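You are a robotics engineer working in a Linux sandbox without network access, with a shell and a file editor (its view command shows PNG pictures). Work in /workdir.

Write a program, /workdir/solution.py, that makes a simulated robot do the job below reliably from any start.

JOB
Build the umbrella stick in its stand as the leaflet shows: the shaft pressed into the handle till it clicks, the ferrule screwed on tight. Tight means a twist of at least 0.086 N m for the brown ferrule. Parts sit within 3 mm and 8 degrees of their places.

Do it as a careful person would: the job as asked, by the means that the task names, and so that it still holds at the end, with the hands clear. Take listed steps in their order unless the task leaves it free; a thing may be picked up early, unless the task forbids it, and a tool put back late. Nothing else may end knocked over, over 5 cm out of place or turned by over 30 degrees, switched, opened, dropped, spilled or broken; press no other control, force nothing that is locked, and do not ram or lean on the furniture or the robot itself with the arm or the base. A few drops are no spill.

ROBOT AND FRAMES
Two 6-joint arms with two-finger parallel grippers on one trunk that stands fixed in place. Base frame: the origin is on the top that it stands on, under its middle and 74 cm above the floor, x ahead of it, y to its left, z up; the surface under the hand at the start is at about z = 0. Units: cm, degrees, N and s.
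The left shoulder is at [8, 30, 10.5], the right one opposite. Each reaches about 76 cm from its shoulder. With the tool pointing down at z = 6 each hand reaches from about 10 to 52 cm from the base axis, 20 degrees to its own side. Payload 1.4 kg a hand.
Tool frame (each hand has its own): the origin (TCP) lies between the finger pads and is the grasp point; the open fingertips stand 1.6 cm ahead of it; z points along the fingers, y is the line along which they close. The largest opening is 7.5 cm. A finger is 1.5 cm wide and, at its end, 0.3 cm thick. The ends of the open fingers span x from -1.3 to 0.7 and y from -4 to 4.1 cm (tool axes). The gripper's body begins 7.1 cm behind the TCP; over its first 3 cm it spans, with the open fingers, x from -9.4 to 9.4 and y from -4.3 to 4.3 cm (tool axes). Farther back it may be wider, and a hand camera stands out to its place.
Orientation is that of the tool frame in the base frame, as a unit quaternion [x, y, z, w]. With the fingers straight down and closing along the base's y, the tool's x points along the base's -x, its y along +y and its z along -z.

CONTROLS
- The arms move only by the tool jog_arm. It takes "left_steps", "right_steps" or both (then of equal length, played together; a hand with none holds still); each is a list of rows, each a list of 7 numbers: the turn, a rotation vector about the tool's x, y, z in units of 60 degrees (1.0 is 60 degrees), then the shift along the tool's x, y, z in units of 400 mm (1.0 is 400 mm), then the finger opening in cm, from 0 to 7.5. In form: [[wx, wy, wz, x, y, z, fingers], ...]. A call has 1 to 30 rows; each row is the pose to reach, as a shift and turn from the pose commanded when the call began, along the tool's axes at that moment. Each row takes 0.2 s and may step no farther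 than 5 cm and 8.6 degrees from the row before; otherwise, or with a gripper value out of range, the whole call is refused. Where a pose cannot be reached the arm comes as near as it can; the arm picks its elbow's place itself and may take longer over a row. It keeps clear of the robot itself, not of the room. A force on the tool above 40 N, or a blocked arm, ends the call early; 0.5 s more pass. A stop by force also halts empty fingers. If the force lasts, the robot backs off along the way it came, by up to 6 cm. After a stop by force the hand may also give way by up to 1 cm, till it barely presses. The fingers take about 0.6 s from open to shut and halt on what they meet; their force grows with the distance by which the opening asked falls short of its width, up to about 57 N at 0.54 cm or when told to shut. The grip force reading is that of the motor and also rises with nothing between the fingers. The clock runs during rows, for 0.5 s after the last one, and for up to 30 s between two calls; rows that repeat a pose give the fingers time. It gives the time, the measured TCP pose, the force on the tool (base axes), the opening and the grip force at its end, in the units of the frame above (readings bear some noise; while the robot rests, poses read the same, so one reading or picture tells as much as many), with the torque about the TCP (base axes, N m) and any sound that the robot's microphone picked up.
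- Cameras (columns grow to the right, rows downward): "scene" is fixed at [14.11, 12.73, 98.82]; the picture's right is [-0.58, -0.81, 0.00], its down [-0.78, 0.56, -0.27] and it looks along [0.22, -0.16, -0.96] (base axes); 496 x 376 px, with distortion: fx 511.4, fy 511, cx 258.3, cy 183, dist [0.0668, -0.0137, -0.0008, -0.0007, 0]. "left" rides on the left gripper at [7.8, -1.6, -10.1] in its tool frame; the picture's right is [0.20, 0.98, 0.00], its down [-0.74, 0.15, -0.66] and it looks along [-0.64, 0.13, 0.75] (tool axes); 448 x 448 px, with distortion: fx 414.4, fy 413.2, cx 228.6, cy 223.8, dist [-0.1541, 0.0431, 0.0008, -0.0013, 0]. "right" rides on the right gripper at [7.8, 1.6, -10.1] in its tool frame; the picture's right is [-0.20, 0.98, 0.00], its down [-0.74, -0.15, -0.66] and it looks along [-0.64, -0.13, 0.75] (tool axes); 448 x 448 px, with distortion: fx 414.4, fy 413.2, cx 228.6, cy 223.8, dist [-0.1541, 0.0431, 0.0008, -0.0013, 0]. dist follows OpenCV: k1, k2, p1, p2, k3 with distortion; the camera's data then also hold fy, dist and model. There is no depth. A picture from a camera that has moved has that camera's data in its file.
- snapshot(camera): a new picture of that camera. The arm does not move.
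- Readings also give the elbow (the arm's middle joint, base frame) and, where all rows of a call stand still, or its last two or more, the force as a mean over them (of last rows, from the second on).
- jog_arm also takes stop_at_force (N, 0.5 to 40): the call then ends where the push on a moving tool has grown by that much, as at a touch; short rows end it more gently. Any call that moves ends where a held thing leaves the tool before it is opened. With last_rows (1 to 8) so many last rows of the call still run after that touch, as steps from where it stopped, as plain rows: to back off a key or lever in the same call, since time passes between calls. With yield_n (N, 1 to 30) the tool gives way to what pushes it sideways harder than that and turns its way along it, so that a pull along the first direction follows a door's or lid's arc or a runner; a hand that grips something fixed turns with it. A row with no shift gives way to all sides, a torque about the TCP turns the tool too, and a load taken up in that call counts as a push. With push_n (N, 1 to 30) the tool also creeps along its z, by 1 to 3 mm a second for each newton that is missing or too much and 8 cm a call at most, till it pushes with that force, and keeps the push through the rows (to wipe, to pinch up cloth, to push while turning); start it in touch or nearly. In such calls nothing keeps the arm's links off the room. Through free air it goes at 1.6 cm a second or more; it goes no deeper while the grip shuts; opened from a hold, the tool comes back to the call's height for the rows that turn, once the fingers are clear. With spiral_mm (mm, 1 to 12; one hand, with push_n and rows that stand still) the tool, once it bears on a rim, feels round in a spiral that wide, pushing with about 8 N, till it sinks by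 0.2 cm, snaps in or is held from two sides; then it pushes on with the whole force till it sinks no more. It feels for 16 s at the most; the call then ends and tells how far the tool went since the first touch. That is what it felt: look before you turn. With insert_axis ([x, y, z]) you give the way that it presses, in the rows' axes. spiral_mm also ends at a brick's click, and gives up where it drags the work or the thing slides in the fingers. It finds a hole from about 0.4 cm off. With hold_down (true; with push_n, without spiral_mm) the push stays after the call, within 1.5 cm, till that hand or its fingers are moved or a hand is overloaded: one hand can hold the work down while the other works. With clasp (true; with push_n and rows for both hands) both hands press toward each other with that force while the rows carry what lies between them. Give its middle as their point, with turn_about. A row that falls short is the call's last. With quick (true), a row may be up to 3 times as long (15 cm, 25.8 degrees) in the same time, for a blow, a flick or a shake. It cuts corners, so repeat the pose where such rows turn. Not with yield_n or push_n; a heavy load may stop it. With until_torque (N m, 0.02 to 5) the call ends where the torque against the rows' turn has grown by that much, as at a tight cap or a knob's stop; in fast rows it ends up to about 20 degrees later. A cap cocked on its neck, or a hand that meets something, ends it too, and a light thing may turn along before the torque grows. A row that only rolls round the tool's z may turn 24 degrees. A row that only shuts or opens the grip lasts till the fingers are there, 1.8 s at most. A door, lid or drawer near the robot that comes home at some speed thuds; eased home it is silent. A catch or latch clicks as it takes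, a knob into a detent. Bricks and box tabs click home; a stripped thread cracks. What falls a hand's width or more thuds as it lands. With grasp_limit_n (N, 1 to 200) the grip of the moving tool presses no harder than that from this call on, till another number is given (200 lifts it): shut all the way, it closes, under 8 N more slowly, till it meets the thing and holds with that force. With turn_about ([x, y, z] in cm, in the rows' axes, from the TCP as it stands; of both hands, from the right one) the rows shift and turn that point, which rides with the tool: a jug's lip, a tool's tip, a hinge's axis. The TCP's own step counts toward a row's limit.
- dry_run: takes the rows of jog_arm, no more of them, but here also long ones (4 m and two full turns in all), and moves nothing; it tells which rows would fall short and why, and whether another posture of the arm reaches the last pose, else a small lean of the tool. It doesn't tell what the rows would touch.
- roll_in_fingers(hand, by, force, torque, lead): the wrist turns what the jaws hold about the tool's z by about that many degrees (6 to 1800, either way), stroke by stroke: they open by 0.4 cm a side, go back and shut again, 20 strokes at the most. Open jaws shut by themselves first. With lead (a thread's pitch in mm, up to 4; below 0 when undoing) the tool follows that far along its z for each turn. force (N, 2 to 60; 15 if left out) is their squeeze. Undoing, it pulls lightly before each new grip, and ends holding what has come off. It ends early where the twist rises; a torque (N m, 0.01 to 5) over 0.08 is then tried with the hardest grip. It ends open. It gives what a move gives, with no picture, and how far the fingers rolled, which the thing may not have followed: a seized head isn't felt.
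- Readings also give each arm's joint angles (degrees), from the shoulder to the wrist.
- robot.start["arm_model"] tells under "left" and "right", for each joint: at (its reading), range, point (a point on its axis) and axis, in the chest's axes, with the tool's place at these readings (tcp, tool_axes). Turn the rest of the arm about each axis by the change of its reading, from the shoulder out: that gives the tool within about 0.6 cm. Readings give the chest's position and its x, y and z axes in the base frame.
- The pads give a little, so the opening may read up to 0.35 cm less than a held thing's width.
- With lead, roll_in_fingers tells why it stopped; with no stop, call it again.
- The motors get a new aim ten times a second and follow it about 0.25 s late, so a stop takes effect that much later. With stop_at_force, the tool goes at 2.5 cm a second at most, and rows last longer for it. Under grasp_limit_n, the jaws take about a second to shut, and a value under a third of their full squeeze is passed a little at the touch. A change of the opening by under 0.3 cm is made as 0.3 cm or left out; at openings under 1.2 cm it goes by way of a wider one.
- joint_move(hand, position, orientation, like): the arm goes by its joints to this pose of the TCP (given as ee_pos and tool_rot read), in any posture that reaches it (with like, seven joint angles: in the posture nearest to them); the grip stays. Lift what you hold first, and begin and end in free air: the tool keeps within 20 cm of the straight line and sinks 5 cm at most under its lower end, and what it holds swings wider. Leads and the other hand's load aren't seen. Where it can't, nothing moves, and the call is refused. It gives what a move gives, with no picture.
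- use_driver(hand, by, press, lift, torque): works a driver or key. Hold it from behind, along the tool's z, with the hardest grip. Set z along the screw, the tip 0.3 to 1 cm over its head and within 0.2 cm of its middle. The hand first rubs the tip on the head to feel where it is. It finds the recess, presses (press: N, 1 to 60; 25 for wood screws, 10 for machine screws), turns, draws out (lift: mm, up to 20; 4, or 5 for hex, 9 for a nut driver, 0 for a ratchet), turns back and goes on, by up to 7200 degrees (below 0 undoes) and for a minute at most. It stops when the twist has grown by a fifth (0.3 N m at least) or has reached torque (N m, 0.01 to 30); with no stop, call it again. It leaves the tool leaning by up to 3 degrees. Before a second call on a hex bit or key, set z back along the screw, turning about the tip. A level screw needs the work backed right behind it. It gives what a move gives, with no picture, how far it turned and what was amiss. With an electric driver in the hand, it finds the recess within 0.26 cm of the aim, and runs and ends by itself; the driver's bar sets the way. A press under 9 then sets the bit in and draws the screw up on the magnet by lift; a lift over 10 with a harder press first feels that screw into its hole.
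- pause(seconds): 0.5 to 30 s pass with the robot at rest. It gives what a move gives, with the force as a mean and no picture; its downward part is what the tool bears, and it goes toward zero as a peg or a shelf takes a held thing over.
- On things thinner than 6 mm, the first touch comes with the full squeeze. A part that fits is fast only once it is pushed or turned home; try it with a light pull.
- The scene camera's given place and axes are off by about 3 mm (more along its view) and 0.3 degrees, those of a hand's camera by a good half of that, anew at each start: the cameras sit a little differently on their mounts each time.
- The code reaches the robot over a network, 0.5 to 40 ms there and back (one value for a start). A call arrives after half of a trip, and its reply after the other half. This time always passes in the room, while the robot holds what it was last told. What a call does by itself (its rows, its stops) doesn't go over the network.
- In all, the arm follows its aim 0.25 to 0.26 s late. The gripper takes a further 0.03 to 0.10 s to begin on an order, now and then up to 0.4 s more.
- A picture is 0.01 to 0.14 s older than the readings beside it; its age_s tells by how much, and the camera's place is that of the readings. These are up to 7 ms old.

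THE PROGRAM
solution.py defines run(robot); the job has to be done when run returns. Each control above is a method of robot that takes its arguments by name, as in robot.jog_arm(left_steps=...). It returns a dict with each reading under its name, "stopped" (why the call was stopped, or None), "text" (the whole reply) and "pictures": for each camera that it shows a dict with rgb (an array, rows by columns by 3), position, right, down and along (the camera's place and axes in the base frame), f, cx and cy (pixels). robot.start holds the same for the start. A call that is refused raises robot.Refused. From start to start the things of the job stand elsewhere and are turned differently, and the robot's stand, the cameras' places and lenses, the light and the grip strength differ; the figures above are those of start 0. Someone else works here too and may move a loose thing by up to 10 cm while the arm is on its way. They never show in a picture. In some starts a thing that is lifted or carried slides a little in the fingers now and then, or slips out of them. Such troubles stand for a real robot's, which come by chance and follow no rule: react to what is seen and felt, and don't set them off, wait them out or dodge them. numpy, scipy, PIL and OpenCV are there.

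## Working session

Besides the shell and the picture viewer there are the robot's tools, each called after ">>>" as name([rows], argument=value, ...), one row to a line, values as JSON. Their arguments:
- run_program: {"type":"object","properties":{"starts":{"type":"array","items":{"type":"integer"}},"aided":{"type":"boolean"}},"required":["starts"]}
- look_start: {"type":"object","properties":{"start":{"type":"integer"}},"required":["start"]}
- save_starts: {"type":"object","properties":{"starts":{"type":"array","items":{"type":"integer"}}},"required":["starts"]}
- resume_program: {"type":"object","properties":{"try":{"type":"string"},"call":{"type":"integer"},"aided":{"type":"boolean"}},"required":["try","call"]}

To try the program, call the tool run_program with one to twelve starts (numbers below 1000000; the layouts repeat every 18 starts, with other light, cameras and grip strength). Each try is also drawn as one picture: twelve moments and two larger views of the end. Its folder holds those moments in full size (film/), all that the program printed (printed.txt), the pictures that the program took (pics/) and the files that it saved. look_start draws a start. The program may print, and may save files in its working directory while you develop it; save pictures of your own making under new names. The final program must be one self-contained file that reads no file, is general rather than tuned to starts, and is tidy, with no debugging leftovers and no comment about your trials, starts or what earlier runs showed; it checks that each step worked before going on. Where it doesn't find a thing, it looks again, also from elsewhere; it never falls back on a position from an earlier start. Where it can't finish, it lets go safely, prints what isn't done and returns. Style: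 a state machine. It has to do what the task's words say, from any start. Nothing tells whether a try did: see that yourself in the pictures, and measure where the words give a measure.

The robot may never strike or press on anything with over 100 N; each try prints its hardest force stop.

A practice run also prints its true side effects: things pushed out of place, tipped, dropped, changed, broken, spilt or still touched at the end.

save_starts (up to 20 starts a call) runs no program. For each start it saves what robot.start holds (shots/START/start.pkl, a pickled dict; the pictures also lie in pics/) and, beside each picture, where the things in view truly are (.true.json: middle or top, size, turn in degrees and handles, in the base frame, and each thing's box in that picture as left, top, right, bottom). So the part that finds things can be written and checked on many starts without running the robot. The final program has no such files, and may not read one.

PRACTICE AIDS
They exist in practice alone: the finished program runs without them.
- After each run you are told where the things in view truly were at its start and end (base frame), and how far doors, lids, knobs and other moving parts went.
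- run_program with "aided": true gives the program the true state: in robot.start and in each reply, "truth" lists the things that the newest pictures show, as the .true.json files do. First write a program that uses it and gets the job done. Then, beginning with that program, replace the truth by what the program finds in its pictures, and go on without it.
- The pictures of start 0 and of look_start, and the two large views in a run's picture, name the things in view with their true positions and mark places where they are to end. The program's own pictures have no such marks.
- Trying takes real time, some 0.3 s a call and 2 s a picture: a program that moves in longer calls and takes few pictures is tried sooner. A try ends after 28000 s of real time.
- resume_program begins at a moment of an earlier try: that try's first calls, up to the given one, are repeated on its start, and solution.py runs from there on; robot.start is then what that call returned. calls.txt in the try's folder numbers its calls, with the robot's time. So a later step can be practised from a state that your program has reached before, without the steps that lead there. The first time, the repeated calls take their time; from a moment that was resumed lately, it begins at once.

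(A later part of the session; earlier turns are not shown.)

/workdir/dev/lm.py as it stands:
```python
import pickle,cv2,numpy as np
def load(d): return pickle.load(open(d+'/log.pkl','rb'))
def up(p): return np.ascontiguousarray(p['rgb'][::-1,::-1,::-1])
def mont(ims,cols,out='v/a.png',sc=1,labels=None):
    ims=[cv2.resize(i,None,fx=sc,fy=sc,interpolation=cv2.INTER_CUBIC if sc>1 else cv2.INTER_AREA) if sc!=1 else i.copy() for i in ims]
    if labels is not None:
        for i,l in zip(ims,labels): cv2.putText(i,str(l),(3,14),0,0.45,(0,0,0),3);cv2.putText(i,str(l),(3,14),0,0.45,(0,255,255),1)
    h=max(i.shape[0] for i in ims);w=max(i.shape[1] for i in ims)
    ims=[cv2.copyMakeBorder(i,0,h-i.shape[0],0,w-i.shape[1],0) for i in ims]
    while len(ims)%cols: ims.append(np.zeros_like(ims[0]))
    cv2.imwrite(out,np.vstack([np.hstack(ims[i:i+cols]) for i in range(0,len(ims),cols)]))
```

View /workdir/v/a.png

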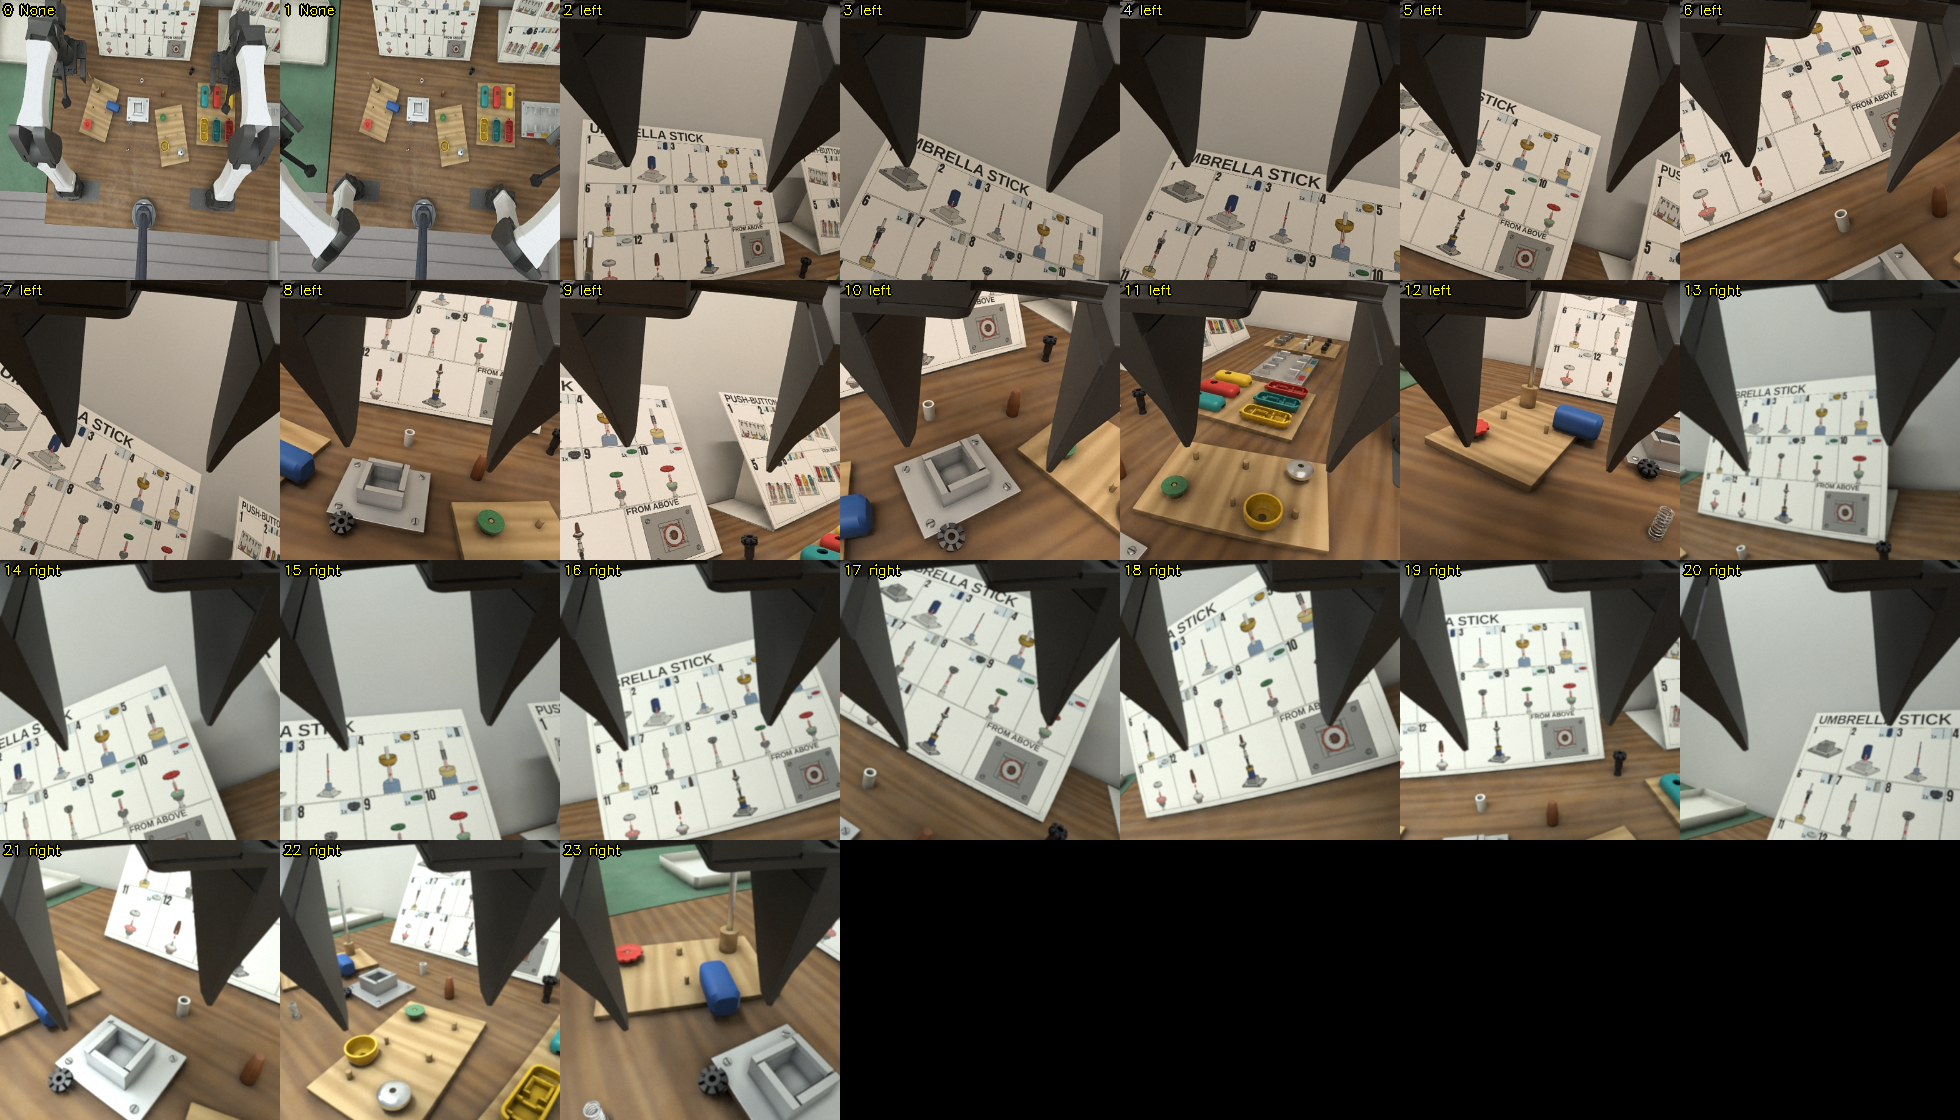

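```bash
cd /workdir && wc -l src/*.py && cat src/g_bench.py | cut -c1-160
```

```text
   242 src/a_base.py
   133 src/b_shapes.py
   374 src/c_motion.py
   104 src/d_calib.py
   143 src/e_fit.py
   353 src/f_find.py
   392 src/g_bench.py
   197 src/h_plan.py
   594 src/i_job.py
    72 src/y_debug.py
  2604 total


# ------------------------------------------------------------------------ what lies on the table

PEGS = np.array([(x, y, 0.9) for x in (-6.5, 0, 6.5) for y in (-3, 3)])
BOARDS = ("board 1", "board 2")
DISCS = ("washer", "rosette", "cap")
SEARCH_ORDER = ("handle", "rosette", "washer", "cup", "ferrule", "cap", "runner", "notch", "sleeve", "spring")
LIKENESS = collections.defaultdict(lambda: 0.35, handle=0.25, ferrule=0.22)      # least score of a part that is found

# Where the tool waits out of the scene camera's sight: x, y toward its own side, z, azimuth inward, lean.
PARKING = [(22, 44, 26, -42, 30), (34, -8, 27, 40, 45), (10, 66, 27, -86, 48)]
# Where it goes for the pictures that calibrate it: x, y toward its own side, z, azimuth inward, lean, bank, roll.
TOUR = [(30, 20, 27, 35, 40, 0, 0), (40, 16, 26, 10, 45, 22, -10), (42, 4, 27, 5, 48, -15, 15),
        (33, -3, 26, 10, 38, 10, 0), (36, 7, 15, 20, 20, -18, -12), (40, 12, 13, 40, 35, 15, 12),
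        (27, 3, 15, 5, 15, 0, 0), (26, 10, 22, 0, 30, -20, 0), (38, 0, 17, 35, 45, 0, -15)]
# Likewise for pictures of the table from high up.
SCOUTING = [(x, y, 27, azimuth, lean, 0, 112) for x, y, azimuth, lean in (
    (26, 20, 20, 35), (26, 12, 60, 25), (26, 4, 60, 25), (20, -4, 60, 35), (26, -12, 60, 35))]
PATCHES = [(x, y) for y, way in ((0, 1), (16, -1), (30, 1), (-16, -1), (-30, 1)) for x in (14, 30, 44)[::way]]
MAST = np.linspace((0, 0, 7), (-19, 0, 55), 20), np.full(20, 2.6)       # balls that cover the trunk's mast


def footprint(thing):
    """The upright obstacles that cover a thing."""
    place, points = thing.place, carry(thing.place, thing.shape.points)
    top = points[:, 2].max()
    if thing.name == "stand":
        return [prism(place, (4.2, 5.0), top=0.9), prism(place, (2.34, 2.34), top=top)]
    if thing.name == "board":
        return [prism(place, (10, 6.25), top=top)] + [prism(pose(p), radius=0.4, top=2.2) for p in carry(place, PEGS)]
    centre, size, yaw = cv2.minAreaRect(points[:, :2].astype(np.float32))
    radius = min(size) / 2 * (1.0 if place[2, 2] > 0.7 and thing.name != "handle" else 0.4)
    return [prism(pose([*centre, 0], spin(2, yaw)), np.array(size) / 2 - radius, radius, top)]


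class Bench:
    """The things on the table, and the looking that keeps this knowledge fresh."""

    def __init__(self, rig):
        self.rig = rig
        self.things, self.views, self.scenes, self.tried = {}, [], [], []
        self.clutter = np.zeros((0, 3))
        self.misses = collections.defaultdict(list)         # where a hand came for a part and did not see it
        self.in_vain = collections.Counter()                # searches for a part since it was last found

    def note(self, key, thing):
        self.things[key] = thing
        self.rig.obstacles[key] = footprint(thing)

    def forget(self, key):
        self.things.pop(key, None), self.rig.obstacles.pop(key, None)

    @property
    def boards(self):
        return [thing for thing in self.things.values() if thing.name == "board"]

    def support(self, name, point):
        """The height at which a thing rests at a point of the table."""
        for fixture in self.things.values():
            local = carry(inverse(fixture.place), point)[:2]
            if fixture.name == "stand" and np.all(abs(local) < (4.2, 5.0)):
                return 0.8
            if fixture.name == "board" and np.all(abs(local) < (10, 6.25)):
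                return 1.9 if name in DISCS and norm(PEGS[:, :2] - local, axis=1).min() < 1.3 else 0.9
        return 0.0

    def lies_flat(self, thing):
        """Whether a disc lies on something that leaves no room under its rim."""
        if thing.name not in DISCS or 20 < tilt_of(thing) < 160 or self.is_mounted(thing):
            return False
        return self.support(thing.name, thing.place[:3, 3]) < 1.5

    def is_mounted(self, thing):
        return bool(norm((thing.place - self.things["stand"].place)[:2, 3]) < 1.5 and tilt_of(thing) < 20)

    def screens(self, name, point):
        """The known things that may hide part of something at a point."""
        return [thing for key, thing in self.things.items()
                if key != name and thing.name != "board" and norm((thing.place[:3, 3] - point)[:2]) < 9]

    def open_table(self, points, margin=0.0):
        """Which points lie in front of the leaflets and beside the robot."""
        free = (prism_distance(points * [1, 1, 0], self.rig.obstacles["robot"]) + [1.5, 1.5, 0, 0, 0]).min(1) > margin
        if self.rig.wall is not None:
            local = carry(inverse(self.rig.wall), points * [1, 1, 0])
            free &= (local[:, 2] > margin) | (local[:, 0] < 2)
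        return free

    def unclaimed(self, name, points):
        """Which points lie beside the other known things, plates apart."""
        claimed = [footprint(thing)[-1] for key, thing in self.things.items() if key != name and thing.name != "board"]
        return prism_distance(points * [1, 1, 0], claimed).min(1) > 0.2

    # -- looking

    def parked(self, arm, place=PARKING[0]):
        x, y, z, azimuth, lean = place
        return arm.chain.motors(pose([x, -arm.chain.side * y, z], leaning(arm.chain.side * azimuth, lean)))

    def is_parked(self, arm):
        return abs(arm.q - self.parked(arm)).max() < 4

    def park(self, arm, place=PARKING[0]):
        self.rig.travel(arm, self.parked(arm, place))

    def covering(self, arm, motors):
        """Balls that cover an arm with room to spare."""
        centres, radii = arm.balls(motors)
        radii[-5:] += (1.0, 2.5, 1.5, 0.5, 0.0)
        return np.vstack([centres[0], arm.chain.base + np.outer([-8, -3, 3], UP)]), np.r_[radii + 0.5, 4.5, 5, 6]

    def scene(self):
        view = self.rig.snapshot()
        view.balls = [self.covering(arm, arm.q) for arm in self.rig.arms] + [MAST]
        return view

    def overview(self, *earlier):
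        """Scene pictures that together show as much of the table as can be; what was seen before no longer counts."""
        for arm in self.rig.arms:
            self.park(arm)
        self.views, self.scenes, self.tried = [], [self.scene(), *earlier], []
        grid = np.mgrid[12:52:2, -26:35:2, 0:1].reshape(3, -1).T
        for (k, arm), place in itertools.product(enumerate(self.rig.arms), PARKING[1:]):
            first, seen = self.scenes[0], np.any([in_sight(view, grid) for view in self.scenes], 0)
            unseen = grid[shadowed(first, grid, first.balls[k]) & ~seen]
            if np.sum(~shadowed(first, unseen, self.covering(arm, self.parked(arm, place)))) > 15:
                self.park(arm, place)
                self.scenes.append(self.scene())
        for arm in self.rig.arms:
            self.park(arm)

    def tour(self, arm, stops):
        """Hand pictures from some tool poses, each raised as far as the room demands."""
        rig, side, views = self.rig, arm.chain.side, []
        self.park(rig.other(arm))
        for x, y, z, azimuth, lean, bank, roll in stops:
            rotation = spin(2, side * azimuth) @ spin(0, side * bank) @ spin(1, 180 - lean) @ spin(2, side * roll)
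            for lift in (0, 4, 8, 12):
                goal = arm.chain.motors(pose([x, -side * y, z + lift], rotation @ spin(1, -1.5 * lift)))
                if goal is not None and rig.clearance(arm, goal, TRAVEL_FLOOR) > 2 and rig.go(arm, goal):
                    views.append(rig.snapshot(arm))
                    break
        return views

    def vantage(self, arm, point, bearing, lean, distance, partner=None, screens=(), margin=2.0):
        """Motor angles that give a camera a free sight of a point, near a wished bearing, lean and distance."""
        options = np.mgrid[-90:91:15, 0:61:12, 0:10:3, -18:10:9].reshape(4, -1).T
        costs = np.sum(((options - (0, lean, 0, -9)) / (25, 20, 4, 14)) ** 2, 1)
        quads = [carry(thing.place, thing.shape.quads) for thing in screens]
        for (swerve, tilt, extra, dip), cost in zip(options[np.argsort(costs)], np.sort(costs)[:700]):
            camera = pose(rotation=leaning(bearing + swerve, tilt)) @ arm.mount
            eye = point - (distance + extra) * camera[:3, :3] @ spin(0, -dip)[:, 2]
            goal = arm.chain.motors(pose(eye - camera[:3, 3], leaning(bearing + swerve, tilt)), 3.0)
            if (goal is not None and self.rig.clearance(arm, goal, 4.0, partner=partner) > margin
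                    and not (quads and blocked(eye, point[None], np.concatenate(quads))[0])):
                return cost, goal
        return np.inf, None

    def sightings(self, point, count=3):
        """The stored hand pictures that show a point best, from different sides."""
        ring = point + circle(1.5, 0, 6)
        views = [view for view in self.views
                 if norm(view.eye - point) < min(38, 2.5 * view.eye[2]) and in_sight(view, ring).all()]
        chosen = []
        for view in sorted(views, key=lambda view: norm(view.eye - point)):
            if all(angle_between(view.eye - point, other.eye - point) > 18 for other in chosen):
                chosen.append(view)
        return chosen[:count]

    def look(self, point, distance=22.0, lean=5):
        """Takes one more hand picture of a point, from a new side."""
        taken = [heading(point - view.eye) for view in self.sightings(point, 9)]
        taken += [bearing for spot, bearing in self.tried if norm(spot - point) < 3]
        options = []
        for arm in self.rig.arms:
            radial = heading(point - arm.chain.base)
            for bearing in radial + np.array([0, -50, 50]):
                if all(abs(wrap(bearing - other)) > 30 for other in taken):
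                    cost, goal = self.vantage(arm, point, bearing, lean, distance, self.parked(self.rig.other(arm)))
                    options.append((cost + 2 * self.is_parked(arm) + abs(bearing - radial) / 50, goal, arm, bearing))
        _, goal, arm, bearing = min(options, key=lambda option: option[0], default=[None] * 4)
        if goal is not None:
            self.tried.append((point, bearing))
            self.park(self.rig.other(arm))
            if self.rig.go(arm, goal):
                self.views.append(self.rig.snapshot(arm))
        return goal is not None

    # -- finding

    def find_fixture(self, key, views):
        """Finds the stand or a peg board in some pictures, away from the other fixtures. Returns a score with it."""
        others = [thing.place[:2, 3] for other, thing in self.things.items() if other in {"stand", *BOARDS} - {key}]

        def allowed(points):
            apart = [norm(points[:, :2] - point, axis=1) > 9 for point in others]
            return np.all([points[:, 0] < 50, abs(points[:, 1]) < 32, self.open_table(points, 3.0), *apart], 0)

        score, thing = find_plate(views, key.split()[0], allowed)
        self.rig.log("fixture", key, round(score, 2), thing.place[:3, 3], round(heading(thing.place[:3, 0])), len(views))  #DBG
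        fit(views, {thing: [1, 1, 1e-3, 1e-3, 1e-3, 5]})
        return score, thing

    def scout(self):
        """Hand pictures of the table from high up, taken with the arms roughly calibrated."""
        tours = [self.tour(arm, stops) for arm in self.rig.arms for stops in (TOUR, SCOUTING)]
        views = [view for tour in tours for view in tour]
        adjust_arms(self.rig.arms, views, match_views(views))
        return tours[1] + tours[3]

    def find_fixtures(self, thorough):
        """Finds the stand and the boards from above; where that leaves a doubt, the hands look from high up as well."""
        self.rig.tints["scene"], scouting = table_tint(self.scenes), []
        for view in self.scenes:
            view.tint = self.rig.tints["scene"]
        for key in ("stand", *BOARDS):
            options = [self.find_fixture(key, self.scenes)]
            if thorough or options[0][0] < SURE:
                scouting = scouting or self.scout()
                options.append(self.find_fixture(key, scouting))
            score, thing = max(options, key=lambda option: option[0])
            if score < 0.42:
                raise Trouble(f"the {thing.name} is not to be seen")
            self.note(key, thing)

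    def follow_boards(self):
        """Notes where a board that was moved lies now, and moves along what it carries."""
        for key in BOARDS:
            before, (score, now) = self.things[key].place, self.find_fixture(key, self.scenes)
            shift = now.place[:3, 3] - before[:3, 3]
            angle = wrap(heading(now.place[:3, 0]) - heading(before[:3, 0]), 180)
            if score > 0.75 and (norm(shift) > 0.7 or abs(angle) > 4):
                change = moved(before, shift, spin(2, angle)) @ inverse(before)
                for name, thing in list(self.things.items()):
                    if np.all(abs(carry(inverse(before), thing.place[:3, 3])[:2]) < (10, 6.25)):
                        self.note(name, thing.at(change @ thing.place))

    def calibrate(self):
        """Learns where the hands and cameras truly are. The shaft may stand anywhere on a board meanwhile."""
        rig, fixtures = self.rig, list(self.things.values())
        rig.obstacles["shaft"] = [prism(board.place, (6.5, 3), 1.0, 18.6) for board in self.boards]
        for arm in rig.arms:
            self.views += self.tour(arm, TOUR)
            for fixture in fixtures:
                point = middle_of(fixture)
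                if rig.go(arm, self.vantage(arm, point, heading(point - arm.chain.base), 5, 25)[1]):
                    self.views.append(rig.snapshot(arm))
        spots = adjust_arms(rig.arms, self.views, match_views(self.views))
        for arm in rig.arms:
            own = [view for view in self.views if view.arm is arm]
            rig.tints[arm.hand] = table_tint(own) * [1, 1, 0]
            for view in own:
                view.tint = rig.tints[arm.hand]
        change = level_arms(rig.arms, self.views, fixtures)
        rig.log("calibrated", len(self.views), len(spots), [arm.chain.offset for arm in rig.arms], turn_of(change[:3, :3]), [f.place[:2, 3] for f in fixtures]) 
        scores = [locate(self.views, f.at(f.place), (0.2, 0.2, 0.2), charting=edge_chart)[0] for f in fixtures]
        if min(scores) < 0.4 or norm(turn_of(change[:3, :3])) > 4:
            raise Trouble("the hands' cameras do not agree with the picture from above")
        rig.wall = find_leaflet(carry(change, spots), rig.random)
        for key, fixture in list(self.things.items()):
            self.note(key, fixture)
        view, given = self.scenes[0], self.scenes[0].pose
        fit([view], {view: [0.5, 0.5, 0.5, 0.4, 0.4, 1.5], **{Thing(f.name, f.place): 1e-3 for f in fixtures}},
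            spreads=(6, 4, 3, 2, 1.4, 1))
        rig.scene_error = view.pose @ inverse(given) @ rig.scene_error
        for other in self.scenes:
            other.pose = view.pose

    def find_holder(self):
        """Finds the peg in which the shaft stands; returns whether there is one."""
        def standing(point, views):
            holder, shaft = Thing("holder", pose(point)), Thing("shaft", pose(point))
            scores = [locate(views, holder, (0.4, 0.4, 0.2), (), edge_chart)[0]]
            scores += [locate(views, shaft, (reach, reach, 0), [holder], charting)[0]
                       for reach, charting in ((0.4, colour_chart), (0.2, edge_chart))]
            return np.cbrt(np.prod(scores)), shaft

        pegs = np.vstack([carry(board.place, PEGS) for board in self.boards])
        hints = [standing(peg, [view for view in self.views if norm(view.eye - peg) < 48] + self.scenes)[0]
                 for peg in pegs]
        self.rig.log("holder", np.sort(hints)[::-1][:4])  #DBG
        for peg in pegs[np.argsort(hints)[:-5:-1]]:
            while len(self.sightings(peg + 3 * UP)) < 2 and self.look(peg + 3 * UP, 24):
                pass
            score, shaft = standing(peg, self.sightings(peg + 3 * UP))
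            self.rig.log("holder", peg, score.round(2), shaft.place[:3, 3] - peg)  #DBG
            if score > 0.34:
                self.note("holder", Thing("holder", pose(peg)))
                self.note("shaft", shaft)
                return True
        return False

    def hints(self, name, pictures):
        """Places where pictures hint at a part, the likeliest first."""
        found = []
        for view in pictures:
            def allowed(points):
                return self.open_table(points) & self.unclaimed(name, points) & in_sight(view, points)

            found += hunt(view, name, allowed, self.support, 3 if view.arm else 7)
        distinct = []
        for score, thing in sorted(found, key=lambda option: -option[0]):
            if score > 0.12 and all(norm(middle_of(thing) - point) > 2 for _, point in distinct):
                distinct.append((score, middle_of(thing)))
        return distinct

    def verify(self, name, point, eager):
        """How well a part at a point explains the hand pictures; if eager, takes those that are missing."""
        for _ in range(3):
            if len(self.sightings(point)) >= 2 or not eager or not self.look(point):
                break
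        views = self.sightings(point)
        if not views:
            return 0.0, None
        score, thing = examine(views, name, point, self.support, self.screens(name, point))
        self.rig.log("  verify", name, point, len(views), round(score, 2), middle_of(thing), thing.place[:3, 2])  #DBG
        if not self.unclaimed(name, carry(thing.place, np.outer([0.3, 1, 1.7], thing.shape.middle))).all():
            score *= 0.6
        score *= 0.8 ** sum(norm(spot - middle_of(thing)) < 1.5 for spot in self.misses[name])
        if name == "handle" and score > LIKENESS[name] and tilt_of(thing) > 20:
            self.find_hole(thing)
        return score, thing

    def find_hole(self, handle):
        """Looks at an end of the handle, and turns its frame over if the hole is at the other end than was thought."""
        over = handle.place @ turning_over(handle)
        ends = [place @ pose(2 * handle.shape.middle) for place in (handle.place, over)]
        for _ in range(5):
            options = [(angle_between(view.eye - end[:3, 3], end[:3, 2]), k, view)
                       for k, end in enumerate(ends) for view in self.views
                       if norm(view.eye - end[:3, 3]) < 40 and in_sight(view, carry(end, circle(1, 0, 8))).all()]
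            angle, k, view = min(options, key=lambda option: option[0], default=(90, 0, None))
            if angle < 68:
                seen = handle.at(handle.place)
                locate([view], seen, (0.6, 0.6, 0.6))
                face = moved(ends[k], seen.place[:3, 3] - handle.place[:3, 3])
                rings = carry(face, [circle(radius, 0) for radius in (0.1, 0.3, 0.5, 0.9)])
                light = sample(shades(view), view.project(rings))[..., 2]
                self.rig.log("hole", k, angle, np.median(light[3]) - np.min(light[:3]))  #DBG
                if (np.median(light[3]) - np.min(light[:3]) > 0.3) == (k == 1):
                    handle.place = over
                return
            self.look(middle_of(handle), 24, 30)

    def find(self, name, pictures, known=0.0):
        """Looks for a part where some pictures hint at it, and notes it if it beats a score. Returns the better one."""
        hints, best, where = self.hints(name, pictures)[:7], known, None
        self.rig.log("hints", name, [(round(float(s), 2), p[:2].round(0)) for s, p in hints])  #DBG
        for likelihood, point in hints:
            if likelihood < 0.9 * best * hints[0][0]:
                break
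            score, thing = self.verify(name, point, best < SURE + 0.1)
            if score > best:
                best, where = score, thing
        if where is not None and len(self.sightings(middle_of(where))) < 2:
            best, where = self.verify(name, middle_of(where), True)
        if best <= max(known, LIKENESS[name] * 0.8 ** min(self.in_vain[name], 2)):
            return known
        self.note(name, where)
        return best

    def search(self, name, tour=()):
        """Looks for a part from above, in earlier hand pictures, then patch by patch, till it is plainly found."""
        score, plain = self.find(name, self.scenes), LIKENESS[name] + 0.1
        if score < plain and tour:
            score = self.find(name, tour, score)
        for x, y in PATCHES:
            if score < plain and self.look(np.array([x, y, 1.0]), 30):
                score = self.find(name, self.views[-1:], score)
        self.in_vain[name] = 0 if score else self.in_vain[name] + 1
        return score > 0

    def find_clutter(self):
        """Notes whatever else the scene pictures show on the table as low obstacles."""
        (x0, y0), (x1, y1) = WORK_AREA
        grid = np.mgrid[x0:x1:1.5, y0:y1:1.5, 1:2].reshape(3, -1).T
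        known = [p for thing in self.things.values() for p in footprint(thing)]
        grid = grid[self.open_table(grid, 1.0) & (prism_distance(grid * [1, 1, 0], known).min(1) > 1.5)]
        taken = np.zeros(len(grid), bool)
        for view in self.scenes:
            pixels, mask = view.project(grid), np.ones((view.height, view.width), np.uint8)
            for thing in self.things.values():
                corners = view.project(carry(thing.place, thing.shape.points)).astype(np.int32)
                cv2.fillConvexPoly(mask, cv2.convexHull(corners), 0)
            wood = sample(cv2.blur(layers(view, "table")[..., 3], (3, 3)), pixels)
            taken |= (wood < 0.35) & (sample(cv2.erode(mask, np.ones((7, 7))), pixels) > 0) & in_sight(view, grid)
        self.clutter = grid[taken & (prism_distance(grid * [1, 1, 0], self.rig.obstacles["robot"]).min(1) > 3)]

    def mind_clutter(self, point):
        near = self.clutter[norm(self.clutter - point, axis=1) < 16]
        self.rig.obstacles["clutter"] = [prism(pose(cell), radius=1.3, top=2.8) for cell in near]
```

```bash
cd /workdir && cat /tmp/m.py | head -60; cat dev/env.py | head -150
```

```text
exec(open('/workdir/dev/env.py').read())
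job=_U(open('/workdir/runs/038_start421/ck_0053_RECOVER_None.pkl','rb')).load()[0];rig,b=job.rig,job.bench
for a in rig.arms:
    print(a.hand,a.q,a.tool[:3,3],'parked',b.parked(a))
    print(' gaps',rig.gaps(a,[a.q,b.parked(a)]))
    for k in rig.obstacles: print('  without',k,rig.gaps(a,[a.q],skip=[k])[0])
    t=time.time();print(' route',rig.route(a,b.parked(a)),time.time()-t)
print({k:np.round(v,1).tolist() for k,v in rig.obstacles.items() if k=='shaft'})
s,V,X=load_run('038_start421');A={a.hand:a for a in rig.arms};H=[v for v in V if v.hand]
for v in H: v.arm=A[v.hand];v.tint=rig.tints[v.hand]
repose(rig.arms,H);F=list(b.things.values())
for f in F:
    print(f.name,f.place[:3,3],heading(f.place[:3,0]),locate(H,f.at(f.place),(0.2,)*3,charting=edge_chart)[0],[(v.index,round(float(locate([v],f.at(f.place),(0.05,)*3,charting=edge_chart)[0]),2)) for v in locate(H,f.at(f.place),(0.2,)*3,charting=edge_chart)[1]])
ims=[overlay(V[i],F,420,V[i].eye+20*V[i].pose[:3,2],224) for i in (6,8,10,11,12,19,21,22,23)]
mont(ims,4)
import pickle,json,sys,os,glob,time
import numpy as np,cv2
sys.path.insert(0,'/workdir/dev')
from lm import mont
def source(names=None):
    fs=sorted(glob.glob('/workdir/src/*.py'))
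    return [f for f in fs if 'y_debug' not in f and 'z_' not in f]
G=globals()
for f in source(): exec(compile(open(f).read(),f,'exec'),G)
Rig.log=lambda self,*a:print(*a)
Rig.note=lambda *a:None
Rig.keep=lambda *a:None
np.set_printoptions(precision=2,suppress=True,linewidth=170)
class FakeArm:
    def __init__(s,h): s.hand=h
ARMS={h:FakeArm(h) for h in('left','right')}
NAMES=dict(handle='square blue handle',cup='yellow tip cup',spring='buffer spring',runner='slim runner',sleeve='white stop sleeve',notch='top notch',washer='green felt washer',rosette='red rosette',cap='silver top cap',shaft='short shaft',ferrule='brown ferrule')
def true_thing(T,n):
    t=T[NAMES[n]];return Thing(n,pose([*t['centre'][:2],t['foot_top_z'][0]],spin(2,t['yaw'])))
def overlay(v,things,size=420,centre=None,half=None,screens=(),gam=.7,dots=True):
    C=[contour(v,t,[o for o in (*things,*screens) if o is not t],3.5) for t in things]
    px=v.project(carry(things[0].seen_at(v),things[0].shape.points))
    c=(px.min(0)+px.max(0))/2 if centre is None else v.project(centre);h=half or max(np.ptp(px,axis=0).max()*.62,14);k=size/(2*h)*(-1 if v.hand else 1)
    M=np.array([[k,0,size/2-k*c[0]],[0,k,size/2-k*c[1]]]);im=cv2.warpAffine(np.ascontiguousarray(v.rgb[...,::-1]),M,(size,size),flags=cv2.INTER_CUBIC);im=(255*(im/255.)**gam).astype(np.uint8)
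    if dots:
      for P,p,n,rim in C:
        for a,r in zip(p*k+M[:,2],rim): cv2.circle(im,tuple((a*16).astype(int)),16,(0,255,0) if r else (255,0,255),-1,cv2.LINE_AA,4)
    return im
def load_run(d):
    d=glob.glob(f'/workdir/runs/{d}*')[0] if not d.startswith('/') else d
    start,V,extra=pickle.load(open(d+'/views.pkl','rb'));out=[]
    for i,r in enumerate(V):
        v=View(dict(r['pic'],rgb=cv2.imdecode(r['jpg'],1)));v.given=v.pose.copy();v.pose=r['pose'].copy();v.tag=r['tag'];v.hand=r['hand'];v.arms=r['arms'];v.index=i;v.call=r['call'];v.rec=r
        v.tools={h:a['tool'].copy() for h,a in r['arms'].items()};v.openings={h:a['opening'] for h,a in r['arms'].items()};v.arm=ARMS.get(v.hand)
        if v.hand: v.opening=r['arms'][v.hand]['opening'];v.motors=r['arms'][v.hand]['q'];v.slack=r['arms'][v.hand]['slack']
        out.append(v)
    return start,out,extra
def show(v): return np.ascontiguousarray(v.rgb[::-1,::-1,::-1] if v.hand else v.rgb[...,::-1])
def section(v,c,half=2.2,z0=-.5,z1=6,ppc=70,grid=True):
    """picture resampled on the vertical plane through c facing the camera"""
    c=np.array(c,float);d=unit(np.r_[(c-v.eye)[:2],0]);r=np.cross(d,UP)
    U,Z=np.meshgrid(np.arange(-half,half,1/ppc),np.arange(z1,z0,-1/ppc))
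    P=np.r_[c[:2],0]+U[...,None]*r+Z[...,None]*UP;px=v.project(P).astype(np.float32)
    im=cv2.remap(v.rgb[...,::-1].copy(),px[...,0],px[...,1],cv2.INTER_LANCZOS4)
    im=(255*(im/255.)**.65).astype(np.uint8)
    if grid:
        for z in np.arange(np.ceil(z0*2)/2,z1,.5):
            y=int((z1-z)*ppc)
            for u in np.arange(np.ceil(-half*2)/2,half,.5): cv2.circle(im,(int((u+half)*ppc),y),1,(255,255,0),-1)
            if z%1==0: cv2.putText(im,'%d'%z,(0,y+4),0,.4,(255,255,0),1)
    return im
def recal(start,V,**kw):
    arms=[Arm(h,start) for h in('left','right')];A={a.hand:a for a in arms};C=[v for v in V if v.tag=='cal']
    for v in V:
        if v.hand:
            v.arm=A[v.hand]
            if v.arm.mount is None: v.arm.mount=v.arms[v.hand]['mount']
    return arms,C
def repose(arms,V):
    for v in V:
        v.tools={a.hand:a.chain.frames(a.chain.links(v.arms[a.hand]['q'])+v.arms[a.hand]['slack'])[0] for a in arms}
        if v.hand: v.pose=v.tools[v.hand]@v.arm.mount
def procr(A,B):
    a,b=A.mean(0),B.mean(0);R=Rotation.align_vectors(B-b,A-a)[0].as_matrix();return pose(b-R@a,R)
def load_shot(n):
    s=pickle.load(open(f'/workdir/shots/{n}/start.pkl','rb'));T={t['name']:t for t in json.load(open(f'/workdir/shots/{n}/pics/000_scene.true.json'))['things']}
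    v=View(s['pictures']['scene']);v.hand=None;arms=[Arm(h,s) for h in('left','right')];v.tools={a.hand:a.tool for a in arms};v.openings={a.hand:7.5 for a in arms}
    return s,v,T
SHOTS=sorted(int(d) for d in os.listdir('/workdir/shots'))
def prepared(d):
    s,V,T=load_run(d);T=T.get('T',T);arms,C=recal(s,V);fn=f'/tmp/{d}.pairs'
    if not os.path.exists(fn): pickle.dump(match_views(C),open(fn,'wb'))
    spots=adjust_arms(arms,C,pickle.load(open(fn,'rb')))
    for h in (None,'left','right'):
        t=table_tint([v for v in V if v.hand==h][:9])
        for v in V:
            if v.hand==h: v.tint=t*[1,1,h is None]
    ok=lambda p:(p[:,0]<50)&(abs(p[:,1])<32)
    fx=[hunt(V[0],'stand',ok,True,0,3)[0][1]]+[t for _,t in hunt(V[0],'board',ok,True,0,3)[:2]]
    for t in fx: fit(V[:1],{t:[1,1,1e-3,1e-3,1e-3,5]})
    ch=level_arms(arms,C,fx);repose(arms,V)
    return s,V,T,arms,fx,ch,carry(ch,spots)
def trued(d):
    """run with views aligned to truth by the parts"""
    s,V,T=load_run(d);T=T.get('T',T);arms,C=recal(s,V);fn=f'/tmp/{d}.pairs'
    if not os.path.exists(fn): pickle.dump(match_views(C),open(fn,'wb'))
    adjust_arms(arms,C,pickle.load(open(fn,'rb')));repose(arms,V)
    for h in (None,'left','right'):
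        t=table_tint([v for v in V if v.hand==h][:9])
        for v in V:
            if v.hand==h: v.tint=t*[1,1,h is None]
    P=[];Q=[]
    for n in('handle','cup','washer','rosette','cap','sleeve','ferrule'):
        t=true_thing(T,n);p0=t.place[:3,3].copy();U=[v for v in V if v.hand and norm(v.eye-p0)<38]
        sc,U=locate(U,t,(1.3,1.3,1.3))
        if len(U)>2 and sc>.4: fit(U,{t:[1,1,1,.01,.01,5]});P.append(t.place[:3,3]);Q.append(p0)
    M=procr(np.array(P),np.array(Q))
    for a in arms: a.chain.base,a.chain.footing=carry(M,a.chain.base),M[:3,:3]
    repose(arms,V);return s,V,T,arms,M
def top(v,c,z,half,ppc,yaw=0,stepg=1):
    X,Y=np.meshgrid(np.arange(half,-half,-1/ppc),np.arange(half,-half,-1/ppc),indexing='ij');P=np.stack([X,Y,0*X+z],-1)@spin(2,yaw).T+[c[0],c[1],0];px=v.project(P).astype(np.float32)
    im=cv2.remap(v.rgb[...,::-1].copy(),px[...,0],px[...,1],cv2.INTER_CUBIC)
    for x in np.arange(-int(half),half,stepg):
        for y in np.arange(-int(half),half,stepg): cv2.circle(im,(int((half-y)*ppc),int((half-x)*ppc)),2 if x==y==0 else 1,(0,0,255),-1)
    return im
def load_survey(d):
    s,V,X=load_run(d)
    for i,(p,t,tint) in X.get('poses',{}).items(): V[i].pose,V[i].tools,V[i].tint=p,t,tint
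    class R: start=s
    rig=Rig(R);b=Bench(rig);rig.wall=X.get('wall')
    for k,(n,p) in X.get('things',{}).items(): b.note(k,Thing(n,p))
    b.views=[v for v in V if v.hand];b.scenes=[v for v in V if not v.hand]
    for v in b.scenes:
        for a in rig.arms: a.q=v.arms[a.hand]['q']
        v.balls=[b.covering(a,a.q) for a in rig.arms]
    return b,V,X

def resurvey(d):
    """offline: calibration and finding on the stored pictures"""
    s,V,X=load_run(d)
    class R: start=s
    rig=Rig(R);b=Bench(rig);A={a.hand:a for a in rig.arms};b.scenes=[v for v in V if not v.hand and v.tag=='']
    for v in b.scenes:
        v.pose=v.given
        for a in rig.arms: a.q=v.arms[a.hand]['q']
        v.balls=[b.covering(a,a.q) for a in rig.arms]
    H=[v for v in V if v.hand and v.tag in('cal','look')]
    for v in H: v.arm=A[v.hand]
    b.find_fixtures();b.views=[v for v in H if v.tag=='cal'];b.park=lambda *a:None;b.vantage=lambda *a,**k:(0,None);b.look=lambda *a,**k:False
    G['calibration_tour']=lambda *a:[];b.calibrate();later=[v for v in H if v.tag!='cal'];repose(rig.arms,later)
    for v in later: v.tint=rig.tints[v.hand]
    b.views+=later;return b,V,X
def report(b,T):
    N=[n for n in NAMES if n in b.things and NAMES[n] in T];P=np.array([T[NAMES[n]]['centre'] for n in N]);Q=np.array([middle_of(b.things[n]) for n in N]);g=norm(P-Q,axis=1)<3.5
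    M=procr(Q[g],P[g]);print('RESULT frame',turn_of(M[:3,:3]),*['%s %s %d/%d'%(n[:4],(10*(carry(M,q)-p)).round().astype(int),angle_between(b.things[n].place[:3,2],UP),T[NAMES[n]]['tilt']) for n,p,q in zip(N,P,Q)],'MISSING',[n for n in NAMES if n not in b.things])
class _U(pickle.Unpickler):
    def find_class(s,m,n): return G[n] if n in G and m.split('.')[0] not in('numpy','collections','builtins','copyreg') else super().find_class(m,n)
def load_job(d,pat='PICK_handle'):
    """job at a checkpoint, with the survey's pictures posed as the run had them"""
    s,V,X=load_run(d);f=sorted(glob.glob(glob.glob(f'/workdir/runs/{d}*')[0]+f'/ck_*{pat}*'))[0];job=_U(open(f,'rb')).load()[0];rig,b=job.rig,job.bench;A={a.hand:a for a in rig.arms}
    W=[v for v in V if v.call<=rig.calls]
    for v in W:
        v.arm=A.get(v.hand);v.tint=rig.tints[v.hand or 'scene']
    repose(rig.arms,W);b.views=[v for v in W if v.hand];b.scenes=[v for v in W if not v.hand];q=[a.q for a in rig.arms]
    for v in b.scenes:
        v.pose=rig.scene_error@v.given
        for a in rig.arms: a.q=v.arms[a.hand]['q']
        v.balls=[b.covering(a,a.q) for a in rig.arms]
    for a,x in zip(rig.arms,q): a.q=x
    for t in b.things.values(): t.shape=SHAPES[t.name]
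```

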